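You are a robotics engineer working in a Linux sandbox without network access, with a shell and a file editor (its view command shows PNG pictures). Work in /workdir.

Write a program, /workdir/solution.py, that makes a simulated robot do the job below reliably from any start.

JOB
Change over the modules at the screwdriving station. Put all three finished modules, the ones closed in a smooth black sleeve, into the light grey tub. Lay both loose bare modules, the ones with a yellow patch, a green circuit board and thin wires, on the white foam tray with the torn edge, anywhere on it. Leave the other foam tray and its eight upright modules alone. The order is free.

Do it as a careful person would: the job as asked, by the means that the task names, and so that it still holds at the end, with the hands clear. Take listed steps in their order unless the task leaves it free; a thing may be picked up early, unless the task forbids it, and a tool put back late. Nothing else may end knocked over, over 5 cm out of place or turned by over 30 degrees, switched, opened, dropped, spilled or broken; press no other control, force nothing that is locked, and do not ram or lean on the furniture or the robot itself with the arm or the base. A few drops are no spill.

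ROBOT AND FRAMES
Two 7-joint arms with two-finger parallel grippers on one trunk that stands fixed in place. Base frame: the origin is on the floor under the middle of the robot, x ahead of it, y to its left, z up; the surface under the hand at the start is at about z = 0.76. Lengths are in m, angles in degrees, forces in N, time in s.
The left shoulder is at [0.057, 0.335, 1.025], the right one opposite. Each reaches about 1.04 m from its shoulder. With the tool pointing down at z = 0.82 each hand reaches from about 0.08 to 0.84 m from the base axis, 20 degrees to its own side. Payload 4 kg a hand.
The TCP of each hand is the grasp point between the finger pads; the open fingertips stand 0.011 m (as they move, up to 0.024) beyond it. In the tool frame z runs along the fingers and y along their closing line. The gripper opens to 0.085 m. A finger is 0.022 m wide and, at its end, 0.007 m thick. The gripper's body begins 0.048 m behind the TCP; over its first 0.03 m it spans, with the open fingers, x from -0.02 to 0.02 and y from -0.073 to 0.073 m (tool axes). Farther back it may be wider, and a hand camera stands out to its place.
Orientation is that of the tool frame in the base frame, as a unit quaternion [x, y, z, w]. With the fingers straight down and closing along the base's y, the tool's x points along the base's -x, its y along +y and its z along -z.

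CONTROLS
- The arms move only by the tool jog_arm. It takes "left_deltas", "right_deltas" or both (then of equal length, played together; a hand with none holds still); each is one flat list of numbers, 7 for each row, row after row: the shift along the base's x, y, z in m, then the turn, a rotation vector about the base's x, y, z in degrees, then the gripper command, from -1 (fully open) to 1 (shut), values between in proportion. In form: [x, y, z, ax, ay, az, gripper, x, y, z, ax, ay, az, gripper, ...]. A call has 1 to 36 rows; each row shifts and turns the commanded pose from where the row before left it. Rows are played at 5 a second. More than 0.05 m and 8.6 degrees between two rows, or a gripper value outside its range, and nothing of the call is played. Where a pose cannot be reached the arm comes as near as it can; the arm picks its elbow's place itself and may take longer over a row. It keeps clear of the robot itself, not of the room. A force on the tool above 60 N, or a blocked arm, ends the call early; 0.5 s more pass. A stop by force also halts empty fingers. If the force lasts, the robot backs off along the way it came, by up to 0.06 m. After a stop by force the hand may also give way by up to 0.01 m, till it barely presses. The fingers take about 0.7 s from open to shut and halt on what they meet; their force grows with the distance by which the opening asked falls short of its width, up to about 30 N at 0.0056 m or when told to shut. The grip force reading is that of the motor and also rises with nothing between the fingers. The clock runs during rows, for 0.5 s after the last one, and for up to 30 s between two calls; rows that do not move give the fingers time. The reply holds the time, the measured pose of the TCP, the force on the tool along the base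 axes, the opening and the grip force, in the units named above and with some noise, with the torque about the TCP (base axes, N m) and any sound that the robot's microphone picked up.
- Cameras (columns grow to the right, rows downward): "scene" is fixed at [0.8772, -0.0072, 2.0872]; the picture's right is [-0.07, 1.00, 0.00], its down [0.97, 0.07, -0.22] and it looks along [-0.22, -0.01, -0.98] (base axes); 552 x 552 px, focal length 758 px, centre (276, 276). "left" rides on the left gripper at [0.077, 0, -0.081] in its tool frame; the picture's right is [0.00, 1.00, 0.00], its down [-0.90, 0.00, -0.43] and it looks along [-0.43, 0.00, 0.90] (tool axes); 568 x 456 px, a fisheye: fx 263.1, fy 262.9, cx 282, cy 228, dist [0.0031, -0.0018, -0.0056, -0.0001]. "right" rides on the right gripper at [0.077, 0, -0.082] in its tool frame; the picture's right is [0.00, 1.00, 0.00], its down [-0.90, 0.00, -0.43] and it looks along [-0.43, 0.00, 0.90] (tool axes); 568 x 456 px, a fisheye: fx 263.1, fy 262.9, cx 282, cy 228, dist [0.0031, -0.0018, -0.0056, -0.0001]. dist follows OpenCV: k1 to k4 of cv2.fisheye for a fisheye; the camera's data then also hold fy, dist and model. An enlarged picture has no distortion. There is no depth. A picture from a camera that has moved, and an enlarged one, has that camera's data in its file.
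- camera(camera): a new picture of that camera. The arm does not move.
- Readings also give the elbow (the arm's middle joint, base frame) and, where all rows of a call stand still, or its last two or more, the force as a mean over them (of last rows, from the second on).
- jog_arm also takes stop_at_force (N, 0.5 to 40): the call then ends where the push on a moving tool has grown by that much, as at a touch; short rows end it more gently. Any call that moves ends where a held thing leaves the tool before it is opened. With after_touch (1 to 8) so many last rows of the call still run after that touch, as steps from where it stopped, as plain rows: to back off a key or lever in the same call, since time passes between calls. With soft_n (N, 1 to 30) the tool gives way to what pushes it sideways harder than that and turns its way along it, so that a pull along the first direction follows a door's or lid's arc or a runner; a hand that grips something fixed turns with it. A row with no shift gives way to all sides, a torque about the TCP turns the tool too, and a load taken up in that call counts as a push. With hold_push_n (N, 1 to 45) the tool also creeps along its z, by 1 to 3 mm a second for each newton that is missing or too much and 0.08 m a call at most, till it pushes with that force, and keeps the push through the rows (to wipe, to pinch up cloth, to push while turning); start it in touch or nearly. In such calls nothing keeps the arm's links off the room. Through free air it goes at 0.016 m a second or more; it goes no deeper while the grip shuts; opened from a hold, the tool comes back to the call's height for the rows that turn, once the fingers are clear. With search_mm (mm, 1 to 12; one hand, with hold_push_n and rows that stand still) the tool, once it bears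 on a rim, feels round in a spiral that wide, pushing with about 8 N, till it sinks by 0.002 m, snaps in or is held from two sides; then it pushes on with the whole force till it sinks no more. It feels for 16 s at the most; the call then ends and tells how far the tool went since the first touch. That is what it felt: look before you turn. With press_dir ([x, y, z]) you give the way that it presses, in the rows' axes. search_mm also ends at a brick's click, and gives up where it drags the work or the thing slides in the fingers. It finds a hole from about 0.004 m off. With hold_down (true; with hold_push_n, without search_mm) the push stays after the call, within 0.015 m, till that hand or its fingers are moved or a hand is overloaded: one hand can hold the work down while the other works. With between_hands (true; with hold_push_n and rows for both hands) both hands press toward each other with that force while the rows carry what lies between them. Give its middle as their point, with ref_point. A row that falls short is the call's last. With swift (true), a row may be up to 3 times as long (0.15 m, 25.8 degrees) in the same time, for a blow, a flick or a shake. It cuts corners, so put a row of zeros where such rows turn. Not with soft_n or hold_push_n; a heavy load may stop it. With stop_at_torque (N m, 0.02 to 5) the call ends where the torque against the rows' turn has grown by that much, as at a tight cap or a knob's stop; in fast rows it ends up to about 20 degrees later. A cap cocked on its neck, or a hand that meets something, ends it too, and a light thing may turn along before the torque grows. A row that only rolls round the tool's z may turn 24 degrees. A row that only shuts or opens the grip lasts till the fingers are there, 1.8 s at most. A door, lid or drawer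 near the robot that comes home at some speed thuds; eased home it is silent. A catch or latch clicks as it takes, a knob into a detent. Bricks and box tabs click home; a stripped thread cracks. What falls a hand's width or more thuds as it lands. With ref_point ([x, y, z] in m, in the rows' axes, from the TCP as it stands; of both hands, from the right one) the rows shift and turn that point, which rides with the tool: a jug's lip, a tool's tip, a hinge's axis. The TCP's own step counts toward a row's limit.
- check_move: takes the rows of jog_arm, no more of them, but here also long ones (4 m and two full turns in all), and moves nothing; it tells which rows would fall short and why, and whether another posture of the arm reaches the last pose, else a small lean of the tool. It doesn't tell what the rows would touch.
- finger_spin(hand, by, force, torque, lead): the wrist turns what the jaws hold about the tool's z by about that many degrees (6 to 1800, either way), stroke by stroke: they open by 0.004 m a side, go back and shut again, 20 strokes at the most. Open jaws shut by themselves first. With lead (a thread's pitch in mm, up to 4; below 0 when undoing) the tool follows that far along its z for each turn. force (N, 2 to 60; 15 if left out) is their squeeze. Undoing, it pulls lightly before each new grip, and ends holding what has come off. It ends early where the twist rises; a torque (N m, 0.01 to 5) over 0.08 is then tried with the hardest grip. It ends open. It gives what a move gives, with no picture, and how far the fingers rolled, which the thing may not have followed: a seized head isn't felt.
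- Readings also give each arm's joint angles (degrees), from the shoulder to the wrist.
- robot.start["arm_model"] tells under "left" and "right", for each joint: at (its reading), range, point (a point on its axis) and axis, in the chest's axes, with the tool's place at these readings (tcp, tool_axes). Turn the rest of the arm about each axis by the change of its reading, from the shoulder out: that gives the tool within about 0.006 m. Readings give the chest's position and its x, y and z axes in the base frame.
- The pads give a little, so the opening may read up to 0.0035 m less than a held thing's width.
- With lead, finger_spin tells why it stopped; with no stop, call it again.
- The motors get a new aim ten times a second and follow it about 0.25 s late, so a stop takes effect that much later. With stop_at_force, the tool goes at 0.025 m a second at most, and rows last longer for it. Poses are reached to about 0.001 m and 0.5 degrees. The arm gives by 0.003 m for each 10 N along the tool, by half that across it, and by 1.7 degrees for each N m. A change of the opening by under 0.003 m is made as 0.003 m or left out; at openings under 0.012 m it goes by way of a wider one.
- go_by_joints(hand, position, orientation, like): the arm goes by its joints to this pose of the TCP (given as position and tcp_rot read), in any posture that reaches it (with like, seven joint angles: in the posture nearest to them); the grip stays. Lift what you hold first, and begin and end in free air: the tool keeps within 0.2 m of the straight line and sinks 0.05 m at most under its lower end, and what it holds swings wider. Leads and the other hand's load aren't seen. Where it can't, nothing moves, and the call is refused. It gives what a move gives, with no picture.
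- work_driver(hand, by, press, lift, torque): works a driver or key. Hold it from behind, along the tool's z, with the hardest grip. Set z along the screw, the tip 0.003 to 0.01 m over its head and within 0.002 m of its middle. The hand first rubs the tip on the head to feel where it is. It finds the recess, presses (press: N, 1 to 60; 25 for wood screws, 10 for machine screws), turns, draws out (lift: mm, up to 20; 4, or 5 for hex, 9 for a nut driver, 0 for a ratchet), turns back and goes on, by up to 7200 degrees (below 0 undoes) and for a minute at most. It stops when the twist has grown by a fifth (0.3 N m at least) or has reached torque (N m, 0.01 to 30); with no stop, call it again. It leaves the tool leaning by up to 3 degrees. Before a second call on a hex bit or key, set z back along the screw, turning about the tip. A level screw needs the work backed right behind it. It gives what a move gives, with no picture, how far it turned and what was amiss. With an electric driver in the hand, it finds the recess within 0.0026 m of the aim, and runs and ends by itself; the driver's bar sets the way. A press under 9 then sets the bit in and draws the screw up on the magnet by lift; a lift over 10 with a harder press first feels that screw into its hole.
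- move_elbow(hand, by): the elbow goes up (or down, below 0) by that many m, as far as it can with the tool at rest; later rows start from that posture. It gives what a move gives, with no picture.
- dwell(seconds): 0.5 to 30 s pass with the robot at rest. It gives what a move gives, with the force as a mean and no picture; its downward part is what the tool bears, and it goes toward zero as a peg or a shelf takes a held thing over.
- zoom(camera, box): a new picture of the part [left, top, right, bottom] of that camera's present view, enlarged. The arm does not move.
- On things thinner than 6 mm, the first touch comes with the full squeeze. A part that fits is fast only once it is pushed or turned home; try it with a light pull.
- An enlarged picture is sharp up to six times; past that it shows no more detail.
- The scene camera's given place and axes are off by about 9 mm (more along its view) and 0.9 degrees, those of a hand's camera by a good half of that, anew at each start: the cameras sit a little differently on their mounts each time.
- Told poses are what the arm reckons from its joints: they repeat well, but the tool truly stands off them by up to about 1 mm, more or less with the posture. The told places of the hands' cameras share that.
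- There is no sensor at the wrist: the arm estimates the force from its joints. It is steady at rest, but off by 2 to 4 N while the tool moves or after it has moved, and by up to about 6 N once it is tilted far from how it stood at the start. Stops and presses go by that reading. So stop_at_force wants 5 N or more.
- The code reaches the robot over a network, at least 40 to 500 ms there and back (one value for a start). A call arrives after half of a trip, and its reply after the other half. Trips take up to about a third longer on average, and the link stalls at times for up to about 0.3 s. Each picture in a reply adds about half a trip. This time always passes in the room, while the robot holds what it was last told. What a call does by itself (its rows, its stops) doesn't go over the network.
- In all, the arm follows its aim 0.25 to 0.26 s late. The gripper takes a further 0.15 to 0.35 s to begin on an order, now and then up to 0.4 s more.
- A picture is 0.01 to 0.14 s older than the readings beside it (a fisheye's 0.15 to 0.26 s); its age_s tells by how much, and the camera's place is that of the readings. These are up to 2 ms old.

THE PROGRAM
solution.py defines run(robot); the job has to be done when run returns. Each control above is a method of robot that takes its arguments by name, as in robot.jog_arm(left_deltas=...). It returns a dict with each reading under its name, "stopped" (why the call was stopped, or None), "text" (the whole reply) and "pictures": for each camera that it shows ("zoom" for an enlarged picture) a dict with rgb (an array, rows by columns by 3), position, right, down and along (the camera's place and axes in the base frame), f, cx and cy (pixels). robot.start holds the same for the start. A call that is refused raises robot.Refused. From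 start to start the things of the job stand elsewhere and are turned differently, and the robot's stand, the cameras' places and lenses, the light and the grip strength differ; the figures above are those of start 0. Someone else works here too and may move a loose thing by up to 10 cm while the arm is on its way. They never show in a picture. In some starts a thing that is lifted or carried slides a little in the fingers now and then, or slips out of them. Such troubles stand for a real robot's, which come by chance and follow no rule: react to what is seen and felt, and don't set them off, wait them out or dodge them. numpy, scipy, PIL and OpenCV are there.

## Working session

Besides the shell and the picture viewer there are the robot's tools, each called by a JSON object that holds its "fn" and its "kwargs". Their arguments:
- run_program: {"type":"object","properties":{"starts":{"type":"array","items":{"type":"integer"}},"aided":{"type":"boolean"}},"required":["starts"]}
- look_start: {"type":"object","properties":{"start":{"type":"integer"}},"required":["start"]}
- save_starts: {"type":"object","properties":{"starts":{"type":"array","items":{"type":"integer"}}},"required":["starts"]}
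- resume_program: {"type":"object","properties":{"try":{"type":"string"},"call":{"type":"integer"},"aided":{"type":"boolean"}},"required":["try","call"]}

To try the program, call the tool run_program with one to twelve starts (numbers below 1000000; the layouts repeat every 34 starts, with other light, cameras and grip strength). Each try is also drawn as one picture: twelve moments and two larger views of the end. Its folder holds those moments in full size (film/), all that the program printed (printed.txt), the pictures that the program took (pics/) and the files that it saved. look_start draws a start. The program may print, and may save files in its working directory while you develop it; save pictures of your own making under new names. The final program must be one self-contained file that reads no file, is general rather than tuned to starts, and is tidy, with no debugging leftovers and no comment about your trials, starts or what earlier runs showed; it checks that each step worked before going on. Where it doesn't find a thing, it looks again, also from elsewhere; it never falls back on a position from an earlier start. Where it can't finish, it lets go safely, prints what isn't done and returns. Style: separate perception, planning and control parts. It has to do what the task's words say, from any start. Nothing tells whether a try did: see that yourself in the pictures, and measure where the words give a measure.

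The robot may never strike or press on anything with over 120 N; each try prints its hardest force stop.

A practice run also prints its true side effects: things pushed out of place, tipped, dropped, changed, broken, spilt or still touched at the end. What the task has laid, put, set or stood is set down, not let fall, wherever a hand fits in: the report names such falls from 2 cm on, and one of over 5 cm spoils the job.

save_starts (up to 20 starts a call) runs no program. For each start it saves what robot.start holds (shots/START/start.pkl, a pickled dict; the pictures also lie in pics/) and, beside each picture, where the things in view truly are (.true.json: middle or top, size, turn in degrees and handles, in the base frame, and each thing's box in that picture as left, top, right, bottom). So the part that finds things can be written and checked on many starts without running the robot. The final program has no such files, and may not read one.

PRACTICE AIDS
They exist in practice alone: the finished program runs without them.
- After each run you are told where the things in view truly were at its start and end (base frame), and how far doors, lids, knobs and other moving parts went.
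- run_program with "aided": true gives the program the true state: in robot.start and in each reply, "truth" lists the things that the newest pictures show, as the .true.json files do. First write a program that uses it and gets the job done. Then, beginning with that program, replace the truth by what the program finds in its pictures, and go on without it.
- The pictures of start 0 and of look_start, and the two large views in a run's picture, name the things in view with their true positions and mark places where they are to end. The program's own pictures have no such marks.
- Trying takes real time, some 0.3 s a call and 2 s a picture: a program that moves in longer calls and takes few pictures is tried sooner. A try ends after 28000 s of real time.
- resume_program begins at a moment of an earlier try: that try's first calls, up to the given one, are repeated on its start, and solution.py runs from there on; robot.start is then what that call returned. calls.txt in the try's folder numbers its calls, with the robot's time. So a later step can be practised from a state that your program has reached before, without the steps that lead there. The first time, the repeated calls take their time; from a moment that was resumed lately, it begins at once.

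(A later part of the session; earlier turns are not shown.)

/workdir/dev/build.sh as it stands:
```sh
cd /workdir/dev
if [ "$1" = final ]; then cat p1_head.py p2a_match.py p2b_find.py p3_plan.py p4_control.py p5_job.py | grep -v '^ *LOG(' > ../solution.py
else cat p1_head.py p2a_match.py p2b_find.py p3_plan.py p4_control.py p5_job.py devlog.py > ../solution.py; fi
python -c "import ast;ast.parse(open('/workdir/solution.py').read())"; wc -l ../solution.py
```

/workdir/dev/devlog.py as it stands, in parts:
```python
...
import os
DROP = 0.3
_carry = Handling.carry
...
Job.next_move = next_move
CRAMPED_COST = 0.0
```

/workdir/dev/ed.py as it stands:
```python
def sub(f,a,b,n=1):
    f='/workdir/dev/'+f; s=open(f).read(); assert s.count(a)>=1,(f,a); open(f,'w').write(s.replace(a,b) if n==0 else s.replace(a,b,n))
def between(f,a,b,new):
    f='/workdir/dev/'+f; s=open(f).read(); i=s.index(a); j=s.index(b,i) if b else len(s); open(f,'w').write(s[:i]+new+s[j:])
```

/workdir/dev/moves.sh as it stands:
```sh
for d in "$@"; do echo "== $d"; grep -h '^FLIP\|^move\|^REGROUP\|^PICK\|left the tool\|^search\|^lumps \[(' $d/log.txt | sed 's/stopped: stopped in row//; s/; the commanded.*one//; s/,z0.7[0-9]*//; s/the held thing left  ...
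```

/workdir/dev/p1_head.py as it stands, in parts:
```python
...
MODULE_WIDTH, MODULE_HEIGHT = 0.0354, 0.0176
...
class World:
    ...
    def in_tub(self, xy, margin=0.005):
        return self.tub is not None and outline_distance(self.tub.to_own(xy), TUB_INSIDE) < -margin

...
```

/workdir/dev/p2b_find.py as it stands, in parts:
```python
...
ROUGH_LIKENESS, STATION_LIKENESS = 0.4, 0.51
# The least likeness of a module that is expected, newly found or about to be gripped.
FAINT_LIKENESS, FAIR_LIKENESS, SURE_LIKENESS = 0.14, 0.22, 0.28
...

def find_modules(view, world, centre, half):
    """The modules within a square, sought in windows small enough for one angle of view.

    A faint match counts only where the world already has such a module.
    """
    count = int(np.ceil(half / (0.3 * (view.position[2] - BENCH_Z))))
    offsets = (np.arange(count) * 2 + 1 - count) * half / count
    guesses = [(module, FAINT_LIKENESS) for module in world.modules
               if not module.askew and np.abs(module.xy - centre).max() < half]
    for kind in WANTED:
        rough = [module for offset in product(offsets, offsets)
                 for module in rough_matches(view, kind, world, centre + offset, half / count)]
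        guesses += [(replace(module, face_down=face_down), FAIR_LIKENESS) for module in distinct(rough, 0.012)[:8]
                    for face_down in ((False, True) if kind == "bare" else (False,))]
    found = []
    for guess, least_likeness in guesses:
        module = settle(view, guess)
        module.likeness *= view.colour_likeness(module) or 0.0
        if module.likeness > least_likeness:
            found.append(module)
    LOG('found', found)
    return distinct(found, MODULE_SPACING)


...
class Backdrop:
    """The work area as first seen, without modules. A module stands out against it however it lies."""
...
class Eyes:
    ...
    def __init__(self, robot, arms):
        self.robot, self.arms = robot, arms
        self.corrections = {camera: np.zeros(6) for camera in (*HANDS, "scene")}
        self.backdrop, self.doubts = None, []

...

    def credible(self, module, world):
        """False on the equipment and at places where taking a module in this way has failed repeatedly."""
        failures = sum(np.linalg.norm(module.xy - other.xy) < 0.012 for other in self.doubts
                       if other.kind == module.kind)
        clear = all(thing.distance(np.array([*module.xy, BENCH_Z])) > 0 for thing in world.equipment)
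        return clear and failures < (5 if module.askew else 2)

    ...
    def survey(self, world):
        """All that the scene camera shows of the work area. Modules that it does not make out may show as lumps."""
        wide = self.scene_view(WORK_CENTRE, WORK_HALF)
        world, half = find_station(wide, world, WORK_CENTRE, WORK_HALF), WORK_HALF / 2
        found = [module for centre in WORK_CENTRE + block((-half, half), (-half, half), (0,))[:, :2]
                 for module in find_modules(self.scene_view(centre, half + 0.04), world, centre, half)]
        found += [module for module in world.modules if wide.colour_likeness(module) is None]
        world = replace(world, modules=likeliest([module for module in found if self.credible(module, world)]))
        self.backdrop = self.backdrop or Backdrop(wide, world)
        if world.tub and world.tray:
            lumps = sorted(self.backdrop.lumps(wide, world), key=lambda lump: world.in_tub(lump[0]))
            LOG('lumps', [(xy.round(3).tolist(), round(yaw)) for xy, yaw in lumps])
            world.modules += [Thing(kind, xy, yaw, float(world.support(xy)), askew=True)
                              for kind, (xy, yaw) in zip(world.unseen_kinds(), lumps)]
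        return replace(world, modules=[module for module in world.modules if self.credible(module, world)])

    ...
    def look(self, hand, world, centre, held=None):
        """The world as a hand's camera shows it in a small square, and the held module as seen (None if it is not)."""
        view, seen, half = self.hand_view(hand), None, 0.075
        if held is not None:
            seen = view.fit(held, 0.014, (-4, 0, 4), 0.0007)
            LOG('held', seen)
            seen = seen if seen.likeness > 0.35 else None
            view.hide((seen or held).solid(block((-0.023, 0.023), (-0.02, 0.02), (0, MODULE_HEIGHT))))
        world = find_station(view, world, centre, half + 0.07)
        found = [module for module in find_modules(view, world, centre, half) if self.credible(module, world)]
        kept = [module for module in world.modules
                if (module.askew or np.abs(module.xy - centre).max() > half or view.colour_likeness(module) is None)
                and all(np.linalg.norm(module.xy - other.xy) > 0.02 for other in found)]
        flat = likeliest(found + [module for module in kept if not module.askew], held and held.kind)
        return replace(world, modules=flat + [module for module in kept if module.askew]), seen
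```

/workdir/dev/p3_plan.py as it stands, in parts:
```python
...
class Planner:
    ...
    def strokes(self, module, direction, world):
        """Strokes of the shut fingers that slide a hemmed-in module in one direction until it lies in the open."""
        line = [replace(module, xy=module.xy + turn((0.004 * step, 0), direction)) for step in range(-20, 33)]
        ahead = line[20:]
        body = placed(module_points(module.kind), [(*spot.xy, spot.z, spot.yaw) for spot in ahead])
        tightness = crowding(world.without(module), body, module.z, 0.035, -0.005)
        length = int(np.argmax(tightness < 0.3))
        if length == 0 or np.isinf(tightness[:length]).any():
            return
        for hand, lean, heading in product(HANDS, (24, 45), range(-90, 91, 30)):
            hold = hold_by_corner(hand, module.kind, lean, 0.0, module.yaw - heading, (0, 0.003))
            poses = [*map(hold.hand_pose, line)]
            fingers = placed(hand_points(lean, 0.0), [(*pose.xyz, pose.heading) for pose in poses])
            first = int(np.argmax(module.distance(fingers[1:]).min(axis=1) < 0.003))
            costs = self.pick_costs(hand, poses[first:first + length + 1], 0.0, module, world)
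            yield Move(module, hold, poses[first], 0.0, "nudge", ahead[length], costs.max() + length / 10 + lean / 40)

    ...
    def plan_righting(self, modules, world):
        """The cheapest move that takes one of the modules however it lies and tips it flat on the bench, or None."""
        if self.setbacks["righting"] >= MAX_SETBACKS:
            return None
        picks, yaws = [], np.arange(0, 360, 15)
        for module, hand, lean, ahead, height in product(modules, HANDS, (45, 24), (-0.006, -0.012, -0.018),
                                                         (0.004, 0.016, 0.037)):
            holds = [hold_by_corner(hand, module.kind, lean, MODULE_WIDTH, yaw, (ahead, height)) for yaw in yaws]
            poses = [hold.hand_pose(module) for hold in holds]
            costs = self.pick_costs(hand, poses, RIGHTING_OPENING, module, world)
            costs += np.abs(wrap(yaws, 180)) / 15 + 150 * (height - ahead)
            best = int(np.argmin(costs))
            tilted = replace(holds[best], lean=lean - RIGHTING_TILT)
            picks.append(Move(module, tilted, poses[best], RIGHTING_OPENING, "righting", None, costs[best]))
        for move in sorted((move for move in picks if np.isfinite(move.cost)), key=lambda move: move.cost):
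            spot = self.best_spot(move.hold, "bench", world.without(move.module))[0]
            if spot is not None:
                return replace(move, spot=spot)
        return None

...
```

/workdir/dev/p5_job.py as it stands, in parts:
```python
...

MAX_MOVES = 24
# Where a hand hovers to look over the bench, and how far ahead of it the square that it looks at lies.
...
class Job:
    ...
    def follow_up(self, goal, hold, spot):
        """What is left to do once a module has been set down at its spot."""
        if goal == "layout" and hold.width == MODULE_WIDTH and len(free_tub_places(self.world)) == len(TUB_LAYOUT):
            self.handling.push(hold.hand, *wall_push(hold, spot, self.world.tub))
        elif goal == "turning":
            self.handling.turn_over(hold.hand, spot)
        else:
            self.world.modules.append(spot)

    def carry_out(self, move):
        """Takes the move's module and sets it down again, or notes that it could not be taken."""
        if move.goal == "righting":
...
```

View /workdir/dev/o.png

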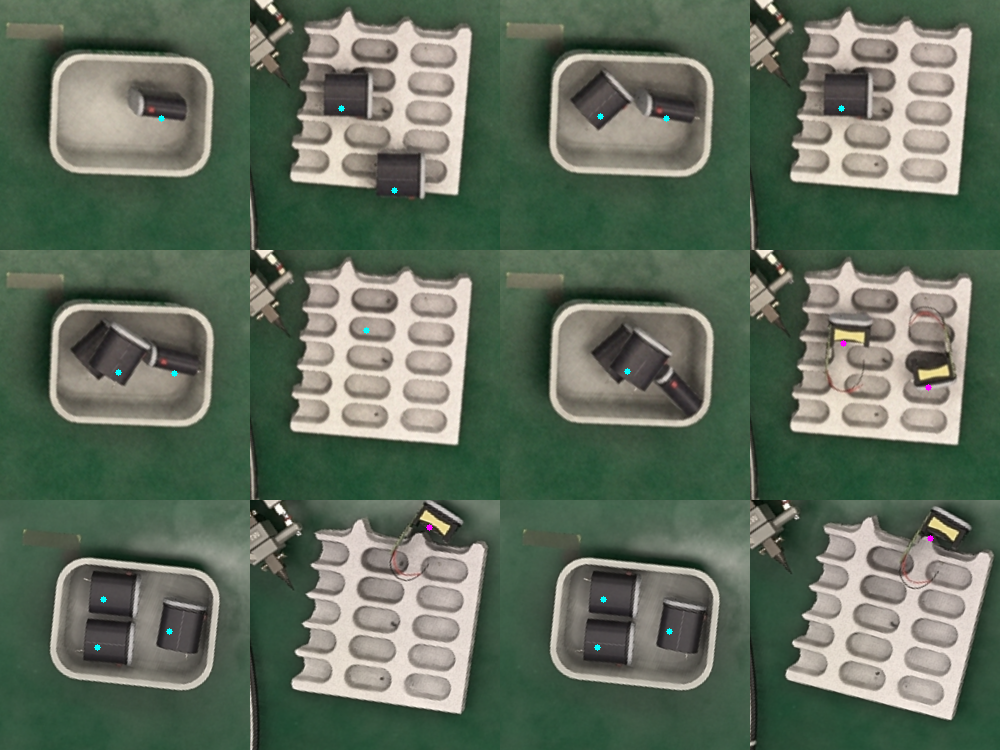

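```bash
cd /workdir && cat > /tmp/e.py <<'EOF'
exec(open('/workdir/dev/ed.py').read())
sub('p3_plan.py','''        length = int(np.argmax(tightness < 0.3))
        if length == 0 or np.isinf''','''        length = int(np.argmax(tightness < 0.1))
        if tightness[0] < 1 or length == 0 or np.isinf''')
sub('p3_plan.py','''                                                         (0.004, 0.016, 0.037)):
''','''                                                         (0.004, 0.016, 0.037)):
            if height > MODULE_HEIGHT / 2 and not module.askew:
                continue
''')
sub('devlog.py','CRAMPED_COST = 0.0\n','')
EOF
python /tmp/e.py && bash dev/build.sh && grep -v '^  \[' runs/029_start108/log.txt | grep -v '^scene fits\|^mount\|^station' | sed 's/bare([^)]*)[,]* *//g; s/tray([^)]*)[,]* *//g; s/tub([^)]*)[,]* *//g; s/sleeved/s/g' | grep -v '^found \[\]' | cut -c1-200 | sed -n '/tub pile 1.8/,$p' | head -60
```

```text
1482 ../solution.py
move s(0.7996,-0.1924,-91.6,z0.774,L0.49) right lean 30 heading -2 tub pile 1.8 t 627.8
found [s(0.8009,-0.1935,-91.1,z0.774,L0.64)]
grip 0.039 0.039
held s(0.7418,0.0023,-30.8,z0.807,L0.51)
found [s(0.7709,0.0449,-47.0,z0.764,L0.69), s(0.7709,0.0449,-47.0,z0.764,L0.69)]
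spot tub pile s(0.7695,0.0552,-32.2,z0.782,L0.00) 0.5002 slid 0.0009
   stopped: stopped in row 13 (right hand): the force on the tool changed by as much as was asked; the commanded pose now lies on the row's line, as far along as the tool got t 687.9
touch -0.0003 True
found [s(0.7768,-0.1722,178.4,z0.774,L0.23)]
found [s(0.7672,0.0462,-37.0,z0.764,L0.21), s(0.7693,0.0540,-31.9,z0.782,L0.25), s(0.7750,0.0589,-31.9,z0.764,L0.49)]
lumps [([0.776, 0.104], 160), ([0.759, 0.033], -126)]
survey [s(0.7750,0.0589,-31.9,z0.764,L0.49), s(0.7768,-0.1722,178.4,z0.774,L0.23), s(0.7758,0.1040,160.3,z0.764,L0.00)*] 
move s(0.7768,-0.1722,178.4,z0.774,L0.23) right lean 24 heading -2 tub pile 0.6 t 696.9
found [s(0.8478,-0.1782,175.8,z0.774,L0.22), s(0.8261,-0.1765,175.1,z0.774,L0.22)]
found [s(0.8466,-0.1775,174.9,z0.774,L0.15), s(0.7769,-0.1720,177.0,z0.774,L0.23)]
found [s(0.7750,0.0589,-31.8,z0.764,L0.49), s(0.7750,0.0590,-32.4,z0.764,L0.49)]
lumps [([0.776, 0.104], 162), ([0.759, 0.033], -125)]
survey [s(0.7750,0.0590,-32.4,z0.764,L0.49), s(0.7769,-0.1720,177.0,z0.774,L0.23), s(0.8466,-0.1775,174.9,z0.774,L0.15), ] 
move s(0.7750,0.0590,-32.4,z0.764,L0.49) left lean 21 heading -32 layout 0.3 t 745.5
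found [s(0.7657,0.0578,-31.3,z0.764,L0.26)]
found [s(0.7768,-0.1722,177.8,z0.774,L0.23), s(0.8466,-0.1775,174.3,z0.774,L0.15), s(0.7768,-0.1720,176.8,z0.774,L0.23)]
found [s(0.7743,0.0567,-30.4,z0.764,L0.25), s(0.7750,0.0590,-32.0,z0.764,L0.49)]
lumps [([0.776, 0.104], 161), ([0.759, 0.034], -125)]
survey [s(0.7750,0.0590,-32.0,z0.764,L0.49), s(0.7768,-0.1720,176.8,z0.774,L0.23), s(0.8466,-0.1775,174.3,z0.774,L0.15), ] 
move s(0.7750,0.0590,-32.0,z0.764,L0.49) left lean 24 heading -32 layout 0.2 t 778.3
found [s(0.7666,0.0578,-31.6,z0.764,L0.29)]
   stopped: stopped in row 4 (left hand): the force on the tool changed by as much as was asked; the commanded pose now lies on the row's line, as far along as the tool got t 810.0
   stopped: stopped in row 3 (left hand): the force on the tool changed by as much as was asked; the commanded pose now lies on the row's line, as far along as the tool got t 811.2
PICK FAILED 0.0304
found [s(0.7768,-0.1722,177.9,z0.774,L0.22), s(0.8467,-0.1775,175.0,z0.774,L0.15), s(0.7768,-0.1720,177.3,z0.774,L0.22)]
found [s(0.7751,0.0590,-32.4,z0.764,L0.47), s(0.7750,0.0590,-32.0,z0.764,L0.48)]
lumps [([0.771, 0.063], 171)]
survey [s(0.7768,-0.1720,177.3,z0.774,L0.22), s(0.8467,-0.1775,175.0,z0.774,L0.15), s(0.7712,0.0627,171.0,z0.764,L0.00)*] 
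move s(0.7768,-0.1720,177.3,z0.774,L0.22) right lean 24 heading -3 bench 0.2 t 817.8
found [s(0.8484,-0.1779,175.3,z0.774,L0.24), s(0.8484,-0.1779,175.3,z0.774,L0.24), s(0.8266,-0.1762,175.4,z0.774,L0.22)]
found [s(0.8466,-0.1776,175.0,z0.774,L0.15), s(0.7768,-0.1721,176.6,z0.774,L0.23)]
found [s(0.7750,0.0590,-32.3,z0.764,L0.48)]
lumps [([0.771, 0.062], 171)]
survey [s(0.8466,-0.1776,175.0,z0.774,L0.15), s(0.7710,0.0624,171.3,z0.764,L0.00)*] 
move s(0.8466,-0.1776,175.0,z0.774,L0.15) left lean 42 heading -29 tub floor 31.7 t 852.1
found [s(0.7768,-0.1721,177.2,z0.774,L0.23)]
found [s(0.7750,0.0590,-32.2,z0.764,L0.49)]
lumps [([0.77, 0.048], 150), ([0.774, 0.102], 160)]
survey [s(0.7699,0.0483,150.1,z0.764,L0.00)*, s(0.7744,0.1019,160.0,z0.764,L0.00)*] 
move right lean 24 heading 67 tray 0.2 t 888.3
found [^]
grip 0.0352 0.0354
held 
found [s(0.8072,-0.1760,174.8,z0.774,L0.23), s(0.8488,-0.1795,175.2,z0.774,L0.23)]
spot tray 2.5081 slid 0.0006
   stopped: stopped in row 15 (right hand): the force on the tool changed by as much as was asked; the commanded pose now lies on the row's line, as far along as the tool got t 934.9
touch -0.0002 True
found [s(0.8467,-0.1777,175.4,z0.774,L0.14), s(0.8003,-0.1741,175.1,z0.774,L0.19), s(0.7769,-0.1723,178.5,z0.774,L0.23), ]
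found [s(0.7750,0.0589,-32.0,z0.764,L0.49)]
lumps [([0.77, 0.048], 150), ([0.776, 0.104], 162)]
survey [s(0.8467,-0.1777,175.4,z0.774,L0.14), s(0.7699,0.0483,150.1,z0.764,L0.00)*, s(0.7758,0.1036,161.7,z0.764,L0.00)*] 
move s(0.7699,0.0483,150.1,z0.764,L0.00)* left lean -21 heading -15 righting 7.5 t 943.7
grip 0.0 0.0354
PICK FAILED -0.0007
found [s(0.8467,-0.1775,175.1,z0.774,L0.15), s(0.7769,-0.1722,178.4,z0.774,L0.23), ]
```

```bash
cd /workdir && cat > /tmp/e.py <<'EOF'
exec(open('/workdir/dev/ed.py').read())
sub('p2b_find.py','def find_modules(view, world, centre, half):','def find_modules(view, world, centre, half, least_if_new=FAIR_LIKENESS):')
sub('p2b_find.py','guesses += [(replace(module, face_down=face_down), FAIR_LIKENESS) for','guesses += [(replace(module, face_down=face_down), least_if_new) for')
sub('p2b_find.py','''        found = [module for module in find_modules(view, world, centre, half) if self.credible(module, world)]
''','''        found = [module for module in find_modules(view, world, centre, half, SURE_LIKENESS)
                 if self.credible(module, world)]
''')
sub('p2b_find.py','# The least likeness of a module that is expected, newly found or about to be gripped.','# The least likeness of a module that is expected, newly found from afar, or newly found from close by.')
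sub('p2b_find.py','self.backdrop, self.doubts = None, []','self.backdrop, self.doubts, self.pile = None, [], []')
sub('p2b_find.py','''    def credible(self, module, world):''','''    def note_pile(self, world):
        """Keeps the modules in the tub in mind from now on, since one of them covers others."""
        self.pile = [module for module in world.modules if world.in_tub(module.xy)]

    def credible(self, module, world):''')
sub('p2b_find.py','''        self.backdrop = self.backdrop or Backdrop(wide, world)
''','''        if self.pile:
            world.modules = self.pile + [module for module in world.modules if not world.in_tub(module.xy)
                                         and (module.kind == "bare" or module.likeness > SURE_LIKENESS)]
        self.backdrop = self.backdrop or Backdrop(wide, world)
''')
sub('p5_job.py','''            self.world.modules.append(spot)
''','''            self.world.modules.append(spot)
            if goal == "tub pile":
                self.eyes.note_pile(self.world)
''')
EOF
python /tmp/e.py && bash dev/build.sh
```

```text
1492 ../solution.py
```

{"fn": "run_program", "kwargs": {"starts": [108,111,112,113,114,115], "aided": true}}

```text
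start 108: the program ran to its end; ended at 724 s after 255 calls; force stops 0; side effects: none; picture: runs/030_start108/film.png
truly, at the start (base frame, m): finished module middle [0.802, -0.197, 0.783], turned -91.0 degrees; pass tub middle [0.777, 0.064, 0.777], turned -91.0 degrees; finished module middle [0.867, -0.154, 0.783], turned -91.0 degrees; sleeved module middle [0.616, -0.079, 0.769], turned -66.0 degrees; electronics module middle [0.593, 0.177, 0.769], turned 97.0 degrees; torn foam tray top [0.817, -0.163, 0.774], turned -95.0 degrees; electronics module middle [0.523, -0.026, 0.769], turned -113.0 degrees; screwdriver trigger middle [0.617, -0.384, 0.803], turned to -0.0 degrees (shut 0.0, open 3.0); screwdriver direction switch middle [0.567, -0.419, 0.8], slid to -0.004 (shut -0.004, open 0.004); clear screw tube middle [0.678, -0.38, 0.823]; auto-feed screwdriver middle [0.659, -0.333, 0.782], turned -141.0 degrees; separator door middle [0.794, -0.364, 0.974], turned to 0.0 degrees (shut 0.0, open 110.0); screwdriver hose bundle middle [0.691, -0.496, 0.767]; screw feeder middle [0.889, -0.479, 0.91], turned -175.0 degrees; torn foam tray middle [0.811, -0.164, 0.767], turned -95.0 degrees; tape strip middle [0.719, -0.007, 0.76], turned -92.0 degrees
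truly, at the end (base frame, m): finished module middle [0.757, 0.046, 0.773], turned -92.0 degrees; pass tub middle [0.778, 0.068, 0.777], turned -93.0 degrees; finished module middle [0.797, 0.044, 0.773], turned -92.0 degrees; sleeved module middle [0.779, 0.104, 0.773], turned 172.0 degrees; electronics module middle [0.819, -0.133, 0.783], turned 175.0 degrees; torn foam tray top [0.817, -0.163, 0.774], turned -95.0 degrees; electronics module middle [0.813, -0.194, 0.783], turned 176.0 degrees; screwdriver direction switch middle [0.567, -0.419, 0.8], slid to -0.004 (shut -0.004, open 0.004); screwdriver trigger middle [0.617, -0.384, 0.803], turned to -0.0 degrees (shut 0.0, open 3.0); auto-feed screwdriver middle [0.659, -0.333, 0.782], turned -141.0 degrees; clear screw tube middle [0.678, -0.38, 0.823]
truly, parts that move: screwdriver trigger turns from 0 (shut) to 3 (open) degrees: -0 at the start, -0 to -0 on the way, -0 at the end; screwdriver direction switch slides from -4 (shut) to 4 (open) mm: -4 at the start, -4 to -4 on the way, -4 at the end; separator door turns from 0 (shut) to 110 (open) degrees: 0 at the start, 0 to 0 on the way, 0 at the end; manual feed button slides from 0 (shut) to 2 (open) mm: -0 at the start, -0 to -0 on the way, -0 at the end; change bit button slides from 0 (shut) to 2 (open) mm: -0 at the start, -0 to -0 on the way, -0 at the end
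The sleeved module slipped out of the left hand; looking for it.
The sleeved module slipped out of the left hand; looking for it.
The sleeved module slipped out of the left hand; looking for it.
The bare module slipped out of the right hand; looking for it.
The bare module slipped out of the right hand; looking for it.
Done: three modules in the tub, two on the tray.
cpu 300

start 111: the program ran to its end; ended at 476 s after 160 calls; force stops 0; side effects: none; picture: runs/030_start111/film.png
truly, at the start (base frame, m): finished module middle [0.831, -0.161, 0.783], turned -91.0 degrees; pass tub middle [0.807, 0.1, 0.777], turned -91.0 degrees; finished module middle [0.897, -0.118, 0.783], turned -91.0 degrees; sleeved module middle [0.611, -0.112, 0.769], turned 92.0 degrees; electronics module middle [0.679, 0.164, 0.769], turned 62.0 degrees; torn foam tray top [0.846, -0.128, 0.774], turned -95.0 degrees; electronics module middle [0.715, -0.052, 0.769], turned 41.0 degrees; screwdriver direction switch middle [0.596, -0.382, 0.8], slid to -0.004 (shut -0.004, open 0.004); screwdriver trigger middle [0.646, -0.347, 0.803], turned to -0.0 degrees (shut 0.0, open 3.0); clear screw tube middle [0.707, -0.344, 0.823]; auto-feed screwdriver middle [0.688, -0.297, 0.782], turned -141.0 degrees; separator door middle [0.823, -0.328, 0.974], turned to 0.0 degrees (shut 0.0, open 110.0); feeder power switch middle [0.785, -0.465, 1.075], turned to 24.0 degrees (shut -24.0, open 24.0); tape strip middle [0.749, 0.029, 0.76], turned -92.0 degrees; screwdriver hose bundle middle [0.72, -0.46, 0.767]
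truly, at the end (base frame, m): finished module middle [0.787, 0.081, 0.773], turned -92.0 degrees; pass tub middle [0.806, 0.103, 0.777], turned -93.0 degrees; finished module middle [0.826, 0.079, 0.773], turned -93.0 degrees; sleeved module middle [0.806, 0.14, 0.773], turned 175.0 degrees; electronics module middle [0.839, -0.158, 0.783], turned -5.0 degrees; torn foam tray top [0.846, -0.128, 0.774], turned -95.0 degrees; electronics module middle [0.846, -0.097, 0.781], turned -5.0 degrees; screwdriver direction switch middle [0.596, -0.382, 0.8], slid to -0.004 (shut -0.004, open 0.004); screwdriver trigger middle [0.646, -0.347, 0.803], turned to -0.0 degrees (shut 0.0, open 3.0); auto-feed screwdriver middle [0.688, -0.297, 0.782], turned -141.0 degrees; clear screw tube middle [0.707, -0.344, 0.823]
truly, parts that move: screwdriver direction switch slides from -4 (shut) to 4 (open) mm: -4 at the start, -4 to -4 on the way, -4 at the end; screwdriver trigger turns from 0 (shut) to 3 (open) degrees: -0 at the start, -0 to -0 on the way, -0 at the end; separator door turns from 0 (shut) to 110 (open) degrees: 0 at the start, 0 to 0 on the way, 0 at the end; feeder power switch turns from -24 (shut) to 24 (open) degrees: 24 at the start, 24 to 24 on the way, 24 at the end; manual feed button slides from 0 (shut) to 2 (open) mm: -0 at the start, -0 to -0 on the way, -0 at the end; change bit button slides from 0 (shut) to 2 (open) mm: -0 at the start, -0 to -0 on the way, -0 at the end
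The sleeved module slipped out of the right hand; looking for it.
The sleeved module slipped out of the right hand; looking for it.
Done: three modules in the tub, two on the tray.
cpu 181

start 112: the program ran to its end; ended at 1163 s after 370 calls; force stops 0; side effects: none; picture: runs/030_start112/film.png
truly, at the start (base frame, m): finished module middle [0.85, -0.174, 0.783], turned -93.0 degrees; pass tub middle [0.834, 0.088, 0.777], turned -93.0 degrees; finished module middle [0.917, -0.134, 0.783], turned -93.0 degrees; sleeved module middle [0.712, -0.073, 0.769], turned -17.0 degrees; electronics module middle [0.567, 0.115, 0.769], turned -37.0 degrees; torn foam tray top [0.866, -0.141, 0.774], turned -97.0 degrees; electronics module middle [0.579, -0.038, 0.769], turned -50.0 degrees; screwdriver direction switch middle [0.608, -0.388, 0.8], slid to -0.004 (shut -0.004, open 0.004); screwdriver trigger middle [0.659, -0.355, 0.803], turned to -0.0 degrees (shut 0.0, open 3.0); clear screw tube middle [0.72, -0.353, 0.823]; auto-feed screwdriver middle [0.703, -0.306, 0.782], turned -143.0 degrees
truly, at the end (base frame, m): finished module middle [0.841, 0.07, 0.773], turned 57.0 degrees; pass tub middle [0.834, 0.088, 0.777], turned -93.0 degrees; finished module middle [0.815, 0.127, 0.78], turned 73.0 degrees; sleeved module middle [0.848, 0.118, 0.773], turned -153.0 degrees; electronics module middle [0.851, -0.168, 0.783], turned -7.0 degrees; torn foam tray top [0.866, -0.138, 0.774], turned -97.0 degrees; electronics module middle [0.868, -0.11, 0.78], turned -7.0 degrees; screwdriver direction switch middle [0.608, -0.388, 0.8], slid to -0.004 (shut -0.004, open 0.004); screwdriver trigger middle [0.659, -0.355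, 0.803], turned to -0.0 degrees (shut 0.0, open 3.0); auto-feed screwdriver middle [0.703, -0.306, 0.782], turned -143.0 degrees; clear screw tube middle [0.72, -0.353, 0.823]
truly, parts that move: screwdriver direction switch slides from -4 (shut) to 4 (open) mm: -4 at the start, -4 to -4 on the way, -4 at the end; screwdriver trigger turns from 0 (shut) to 3 (open) degrees: -0 at the start, -0 to -0 on the way, -0 at the end; separator door turns from 0 (shut) to 110 (open) degrees: 0 at the start, 0 to 0 on the way, 0 at the end; manual feed button slides from 0 (shut) to 2 (open) mm: -0 at the start, -0 to -0 on the way, -0 at the end; change bit button slides from 0 (shut) to 2 (open) mm: -0 at the start, -0 to -0 on the way, -0 at the end
The sleeved module slipped out of the left hand; looking for it.
The sleeved module slipped out of the left hand; looking for it.
The sleeved module slipped out of the right hand; looking for it.
The sleeved module slipped out of the left hand; looking for it.
The sleeved module slipped out of the right hand; looking for it.
The sleeved module slipped out of the right hand; looking for it.
The sleeved module slipped out of the right hand; looking for it.
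The bare module slipped out of the right hand; looking for it.
The bare module slipped out of the right hand; looking for it.
Done: three modules in the tub, two on the tray.
cpu 485

start 113: the program ran to its end; ended at 525 s after 174 calls; force stops 0; side effects: none; picture: runs/030_start113/film.png
truly, at the start (base frame, m): finished module middle [0.823, -0.301, 0.783], turned -97.0 degrees; pass tub middle [0.824, -0.038, 0.777], turned -97.0 degrees; finished module middle [0.893, -0.265, 0.783], turned -97.0 degrees; sleeved module middle [0.556, -0.176, 0.769], turned -92.0 degrees; electronics module middle [0.729, 0.081, 0.769], turned -90.0 degrees; torn foam tray top [0.841, -0.269, 0.774], turned -100.0 degrees; electronics module middle [0.748, -0.137, 0.769], turned 10.0 degrees; screwdriver direction switch middle [0.568, -0.498, 0.8], slid to -0.004 (shut -0.004, open 0.004); screwdriver trigger middle [0.621, -0.468, 0.803], turned to -0.0 degrees (shut 0.0, open 3.0); clear screw tube middle [0.682, -0.471, 0.823]; auto-feed screwdriver middle [0.668, -0.422, 0.782], turned -147.0 degrees; separator door middle [0.799, -0.466, 0.974], turned to 0.0 degrees (shut 0.0, open 110.0); feeder power switch middle [0.748, -0.599, 1.075], turned to 24.0 degrees (shut -24.0, open 24.0)
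truly, at the end (base frame, m): finished module middle [0.801, -0.048, 0.773], turned -97.0 degrees; pass tub middle [0.824, -0.038, 0.777], turned -97.0 degrees; finished module middle [0.836, -0.061, 0.773], turned -99.0 degrees; sleeved module middle [0.836, -0.001, 0.773], turned -11.0 degrees; electronics module middle [0.835, -0.299, 0.783], turned 171.0 degrees; torn foam tray top [0.841, -0.269, 0.774], turned -100.0 degrees; electronics module middle [0.846, -0.237, 0.781], turned -10.0 degrees; screwdriver direction switch middle [0.568, -0.498, 0.8], slid to -0.004 (shut -0.004, open 0.004); screwdriver trigger middle [0.621, -0.468, 0.803], turned to -0.0 degrees (shut 0.0, open 3.0); auto-feed screwdriver middle [0.668, -0.422, 0.782], turned -147.0 degrees; clear screw tube middle [0.682, -0.471, 0.823]
truly, parts that move: screwdriver direction switch slides from -4 (shut) to 4 (open) mm: -4 at the start, -4 to -4 on the way, -4 at the end; screwdriver trigger turns from 0 (shut) to 3 (open) degrees: -0 at the start, -0 to -0 on the way, -0 at the end; separator door turns from 0 (shut) to 110 (open) degrees: 0 at the start, 0 to 0 on the way, 0 at the end; feeder power switch turns from -24 (shut) to 24 (open) degrees: 24 at the start, 24 to 24 on the way, 24 at the end; manual feed button slides from 0 (shut) to 2 (open) mm: -0 at the start, -0 to -0 on the way, -0 at the end; change bit button slides from 0 (shut) to 2 (open) mm: -0 at the start, -0 to -0 on the way, -0 at the end
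The sleeved module slipped out of the left hand; looking for it.
The sleeved module slipped out of the right hand; looking for it.
The bare module slipped out of the right hand; looking for it.
Done: three modules in the tub, two on the tray.
cpu 217

start 114: the program ran to its end; ended at 856 s after 288 calls; force stops 0; side effects: none; picture: runs/030_start114/film.png
truly, at the start (base frame, m): finished module middle [0.75, -0.244, 0.783], turned -94.0 degrees; pass tub middle [0.739, 0.018, 0.777], turned -94.0 degrees; finished module middle [0.818, -0.205, 0.783], turned -94.0 degrees; sleeved module middle [0.487, -0.178, 0.769], turned -169.0 degrees; electronics module middle [0.568, -0.048, 0.769], turned -137.0 degrees; torn foam tray top [0.766, -0.211, 0.774], turned -98.0 degrees; electronics module middle [0.601, -0.141, 0.769], turned 158.0 degrees; screwdriver trigger middle [0.556, -0.421, 0.803], turned to -0.0 degrees (shut 0.0, open 3.0); screwdriver direction switch middle [0.504, -0.453, 0.8], slid to -0.004 (shut -0.004, open 0.004); clear screw tube middle [0.617, -0.421, 0.823]; separator door middle [0.734, -0.41, 0.974], turned to 0.0 degrees (shut 0.0, open 110.0); feeder power switch middle [0.69, -0.545, 1.075], turned to 24.0 degrees (shut -24.0, open 24.0); auto-feed screwdriver middle [0.601, -0.373, 0.782], turned -144.0 degrees; counter reset button middle [0.758, -0.537, 1.062], slid to -0.0 (shut 0.0, open 0.002); screwdriver hose bundle middle [0.625, -0.537, 0.767]; screw feeder middle [0.823, -0.53, 0.91], turned -177.0 degrees
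truly, at the end (base frame, m): finished module middle [0.73, -0.008, 0.773], turned -85.0 degrees; pass tub middle [0.746, 0.017, 0.777], turned -86.0 degrees; finished module middle [0.77, -0.004, 0.773], turned -85.0 degrees; sleeved module middle [0.748, 0.053, 0.773], turned 2.0 degrees; electronics module middle [0.762, -0.242, 0.783], turned 173.0 degrees; torn foam tray top [0.767, -0.211, 0.774], turned -98.0 degrees; electronics module middle [0.77, -0.181, 0.783], turned 173.0 degrees; screwdriver direction switch middle [0.504, -0.453, 0.8], slid to -0.004 (shut -0.004, open 0.004); screwdriver trigger middle [0.556, -0.421, 0.803], turned to -0.0 degrees (shut 0.0, open 3.0); auto-feed screwdriver middle [0.601, -0.373, 0.782], turned -144.0 degrees; clear screw tube middle [0.617, -0.421, 0.823]; screwdriver hose bundle middle [0.625, -0.537, 0.767]; separator door middle [0.734, -0.41, 0.974], turned to 0.0 degrees (shut 0.0, open 110.0)
truly, parts that move: screwdriver trigger turns from 0 (shut) to 3 (open) degrees: -0 at the start, -0 to -0 on the way, -0 at the end; screwdriver direction switch slides from -4 (shut) to 4 (open) mm: -4 at the start, -4 to -4 on the way, -4 at the end; separator door turns from 0 (shut) to 110 (open) degrees: 0 at the start, 0 to 0 on the way, 0 at the end; feeder power switch turns from -24 (shut) to 24 (open) degrees: 24 at the start, 24 to 24 on the way, 24 at the end; counter reset button slides from 0 (shut) to 2 (open) mm: -0 at the start, -0 to -0 on the way, -0 at the end; change bit button slides from 0 (shut) to 2 (open) mm: -0 at the start, -0 to -0 on the way, -0 at the end; manual feed button slides from 0 (shut) to 2 (open) mm: -0 at the start, -0 to -0 on the way, -0 at the end
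The sleeved module slipped out of the right hand; looking for it.
The sleeved module slipped out of the right hand; looking for it.
The sleeved module slipped out of the right hand; looking for it.
The sleeved module slipped out of the left hand; looking for it.
The sleeved module slipped out of the right hand; looking for it.
The sleeved module slipped out of the right hand; looking for it.
The bare module slipped out of the right hand; looking for it.
The bare module slipped out of the right hand; looking for it.
Done: three modules in the tub, two on the tray.
cpu 376

start 115: the program ran to its end; ended at 670 s after 231 calls; force stops 0; side effects: none; picture: runs/030_start115/film.png
truly, at the start (base frame, m): finished module middle [0.743, -0.256, 0.783], turned -96.0 degrees; pass tub middle [0.738, 0.007, 0.777], turned -96.0 degrees; finished module middle [0.811, -0.218, 0.783], turned -96.0 degrees; sleeved module middle [0.625, -0.203, 0.769], turned 166.0 degrees; electronics module middle [0.514, 0.121, 0.769], turned -178.0 degrees; torn foam tray top [0.76, -0.223, 0.774], turned -99.0 degrees; electronics module middle [0.512, -0.111, 0.769], turned 101.0 degrees; screwdriver trigger middle [0.544, -0.428, 0.803], turned to -0.0 degrees (shut 0.0, open 3.0); screwdriver direction switch middle [0.491, -0.459, 0.8], slid to -0.004 (shut -0.004, open 0.004); clear screw tube middle [0.605, -0.429, 0.823]; separator door middle [0.722, -0.421, 0.974], turned to 0.0 degrees (shut 0.0, open 110.0); vibration dial middle [0.707, -0.488, 1.068], turned to -0.0 degrees (shut -110.0, open 110.0); auto-feed screwdriver middle [0.59, -0.381, 0.782], turned -146.0 degrees; counter reset button middle [0.743, -0.549, 1.062], slid to -0.0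 (shut 0.0, open 0.002); screwdriver hose bundle middle [0.609, -0.546, 0.767]; torn foam tray middle [0.754, -0.224, 0.767], turned -99.0 degrees
truly, at the end (base frame, m): finished module middle [0.721, 0.027, 0.773], turned -96.0 degrees; pass tub middle [0.738, 0.009, 0.777], turned -96.0 degrees; finished module middle [0.761, 0.026, 0.773], turned -96.0 degrees; sleeved module middle [0.751, -0.022, 0.773], turned 167.0 degrees; electronics module middle [0.754, -0.253, 0.783], turned 171.0 degrees; torn foam tray top [0.76, -0.224, 0.774], turned -99.0 degrees; electronics module middle [0.762, -0.194, 0.783], turned 174.0 degrees; screwdriver direction switch middle [0.491, -0.459, 0.8], slid to -0.004 (shut -0.004, open 0.004); screwdriver trigger middle [0.544, -0.428, 0.803], turned to -0.0 degrees (shut 0.0, open 3.0); auto-feed screwdriver middle [0.59, -0.381, 0.782], turned -146.0 degrees; clear screw tube middle [0.605, -0.429, 0.823]; screwdriver hose bundle middle [0.609, -0.546, 0.767]; separator door middle [0.722, -0.421, 0.974], turned to 0.0 degrees (shut 0.0, open 110.0)
truly, parts that move: screwdriver trigger turns from 0 (shut) to 3 (open) degrees: -0 at the start, -0 to -0 on the way, -0 at the end; screwdriver direction switch slides from -4 (shut) to 4 (open) mm: -4 at the start, -4 to -4 on the way, -4 at the end; separator door turns from 0 (shut) to 110 (open) degrees: 0 at the start, 0 to 0 on the way, 0 at the end; vibration dial turns from -110 (shut) to 110 (open) degrees: -0 at the start, -0 to -0 on the way, -0 at the end; counter reset button slides from 0 (shut) to 2 (open) mm: -0 at the start, -0 to -0 on the way, -0 at the end; manual feed button slides from 0 (shut) to 2 (open) mm: -0 at the start, -0 to -0 on the way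, -0 at the end; change bit button slides from 0 (shut) to 2 (open) mm: -0 at the start, -0 to -0 on the way, -0 at the end
The sleeved module slipped out of the left hand; looking for it.
The sleeved module slipped out of the left hand; looking for it.
The sleeved module slipped out of the left hand; looking for it.
The sleeved module slipped out of the left hand; looking for it.
The sleeved module slipped out of the right hand; looking for it.
Done: three modules in the tub, two on the tray.
cpu 304
```

```bash
cd /workdir && bash dev/moves.sh runs/030_start11{2,4,5} | sed 's/sleeved/s/g; s/bare/b/g; s/,L0\.[0-9]*//g; s/\(0\.[0-9][0-9][0-9]\)[0-9]/\1/g'; sed -i 's/^DROP = 0.3/DROP = 0.0/' dev/devlog.py; mkdir -p bak6; cp dev/p*.py bak6/; bash dev/build.sh final; awk 'length>120{print FILENAME": "FNR": "length}' solution.py; grep -n 'LOG\|DROP\|FLIP\|truth\|open(\|pickle\|start [0-9]' solution.py; python - <<'EOF'
import ast,re,collections
src=open('/workdir/solution.py').read(); t=ast.parse(src)
names=[]
for n in ast.walk(t):
    if isinstance(n,(ast.FunctionDef,ast.ClassDef)): names.append(n.name)
    if isinstance(n,(ast.Import,ast.ImportFrom)): names+= [a.asname or a.name for a in n.names]
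for n in t.body:
    if isinstance(n,ast.Assign): names+=[x.id for tt in n.targets for x in ast.walk(tt) if isinstance(x,ast.Name)]
print('unused:',[n for n in set(names) if len(re.findall(r'\b'+n+r'\b',src))<2])
for f in ast.walk(t):
    if isinstance(f,ast.FunctionDef):
        st={x.id for x in ast.walk(f) if isinstance(x,ast.Name) and isinstance(x.ctx,ast.Store)}|{a.arg for a in f.args.args}
        ld={x.id for x in ast.walk(f) if isinstance(x,ast.Name) and isinstance(x.ctx,ast.Load)}
        if st-ld-{'_','self'}: print(f.name,st-ld)
EOF
```

```text
== runs/030_start112
s(0.709,-0.072,-16.8) left l24 h-17 layout 0.2|lumps [([0.728, 0.044], -158)]|s(0.728,0.044,-157.6)* right l-21 h22 righting 1.5|lumps [([0.625, -0.102], -123)]|s(0.625,-0.102,-122.6)* right l0 h57 righting 1.9|s(0.637,0.008,-59.6) left l24 h-60 layout 0.3|s(0.849,-0.170,-93.2) right l33 h-3 tub floor 1.5|s(0.773,0.000,-81.8) right l24 h30 nudge 1.3|s(0.750,-0.003,-77.2) left l24 h-77 tub floor 0.8|lumps [([0.764, 0.083], -178)]|s(0.763,0.083,-177.7)* left l-21 h2 righting 1.6|s(0.637,0.009,59.7) left l30 h-30 tub floor 1.2|s(0.916,-0.129,-93.5) right l39 h-3 bench 1.8|s(0.602,-0.007,-64.6) right l24 h30 nudge 2.2|s(0.632,-0.044,-57.4) right l24 h30 nudge 1.3|s(0.633,-0.029,-57.4) right l45 h123 tub floor 50.9|s(0.628,0.004,-149.8) right l45 h30 tub floor 46.4|b(0.562,-0.023,-52.5) left l45 h-53 tray 0.7|b(0.551,0.125,-37.1) right l21 h-37 tray 1.3|b(0.534,0.069,-33.6) right l21 h-34 tray 1.1|lumps [([0.766, -0.13], -175)]|b(0.766,-0.129,-175.0)* right l-21 h5 righting 1.5|b(0.611,-0.073,-32.0) right l21 h-32 tray 0.8|lumps [([0.762, -0.161], 170)]|b(0.761,-0.161,170.2)* left l0 h-25 righting 2.6|b(0.653,-0.025,3.4) right l21 h3 tray 0.4|
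== runs/030_start114
s(0.489,-0.177,-168.9) right l21 h11 layout 0.4|s(0.735,0.039,-169.6) right l24 h10 layout 2.4|s(0.628,0.052,11.7) right l24 h12 layout 0.4|s(0.725,0.045,-43.5) left l6 h-43 layout 7.5|s(0.742,0.020,-49.4) left l24 h-49 layout 1.0|s(0.819,-0.201,-93.9) right l30 h-4 layout 1.4|    14 (right hand): SLIP|s(0.742,-0.002,-105.2) right l30 h75 layout 13.6|s(0.758,0.003,-92.7) right l30 h-3 layout 6.4|s(0.750,-0.241,-94.0) right l30 h-4 layout 1.4|s(0.682,-0.043,-67.4) right l30 h23 layout 1.3|b(0.582,-0.033,-137.4) right l24 h43 tray 0.1|b(0.621,-0.149,157.4) right l24 h-23 tray 0.4|    6 (right hand): SLIP|b(0.620,-0.150,155.6) right l24 h-24 tray 0.4|    6 (right hand): SLIP|b(0.617,-0.157,158.2) right l24 h-22 tray 0.4|
== runs/030_start115
s(0.629,-0.200,166.9) left l24 h-13 layout 0.4|s(0.670,-0.012,173.4) left l12 h-7 layout 0.7|lumps [([0.67, 0.001], 173)]|s(0.669,0.000,172.6)* left l-21 h-7 righting 1.6|s(0.532,-0.027,180.0) left l24 h0 layout 0.5|s(0.670,0.035,174.5) left l24 h-6 layout 0.3|lumps [([0.685, 0.077], 168)]|s(0.684,0.077,168.1)* left l0 h-12 righting 1.5|s(0.577,-0.062,-119.7) right l24 h60 tub floor 0.2|s(0.810,-0.211,-95.5) right l30 h-5 layout 1.7|s(0.742,-0.248,-95.0) right l30 h-5 layout 1.6|b(0.535,0.121,-177.6) right l24 h2 tray 0.3|b(0.568,0.072,-170.9) right l24 h9 tray 0.2|b(0.516,-0.131,101.1) left l45 h-79 tray 1.0|
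1405 ../solution.py
unused: ['run']
```

```bash
cd /workdir && sed -i 's/^MAX_MOVES = 24/MAX_MOVES = 30/' dev/p4_control.py dev/p5_job.py && bash dev/build.sh final && grep -n 'MAX_MOVES' solution.py && cp solution.py bak6/solution_final.py
```

```text
1405 ../solution.py
1263:MAX_MOVES = 30
1382:        for _ in range(MAX_MOVES):
```

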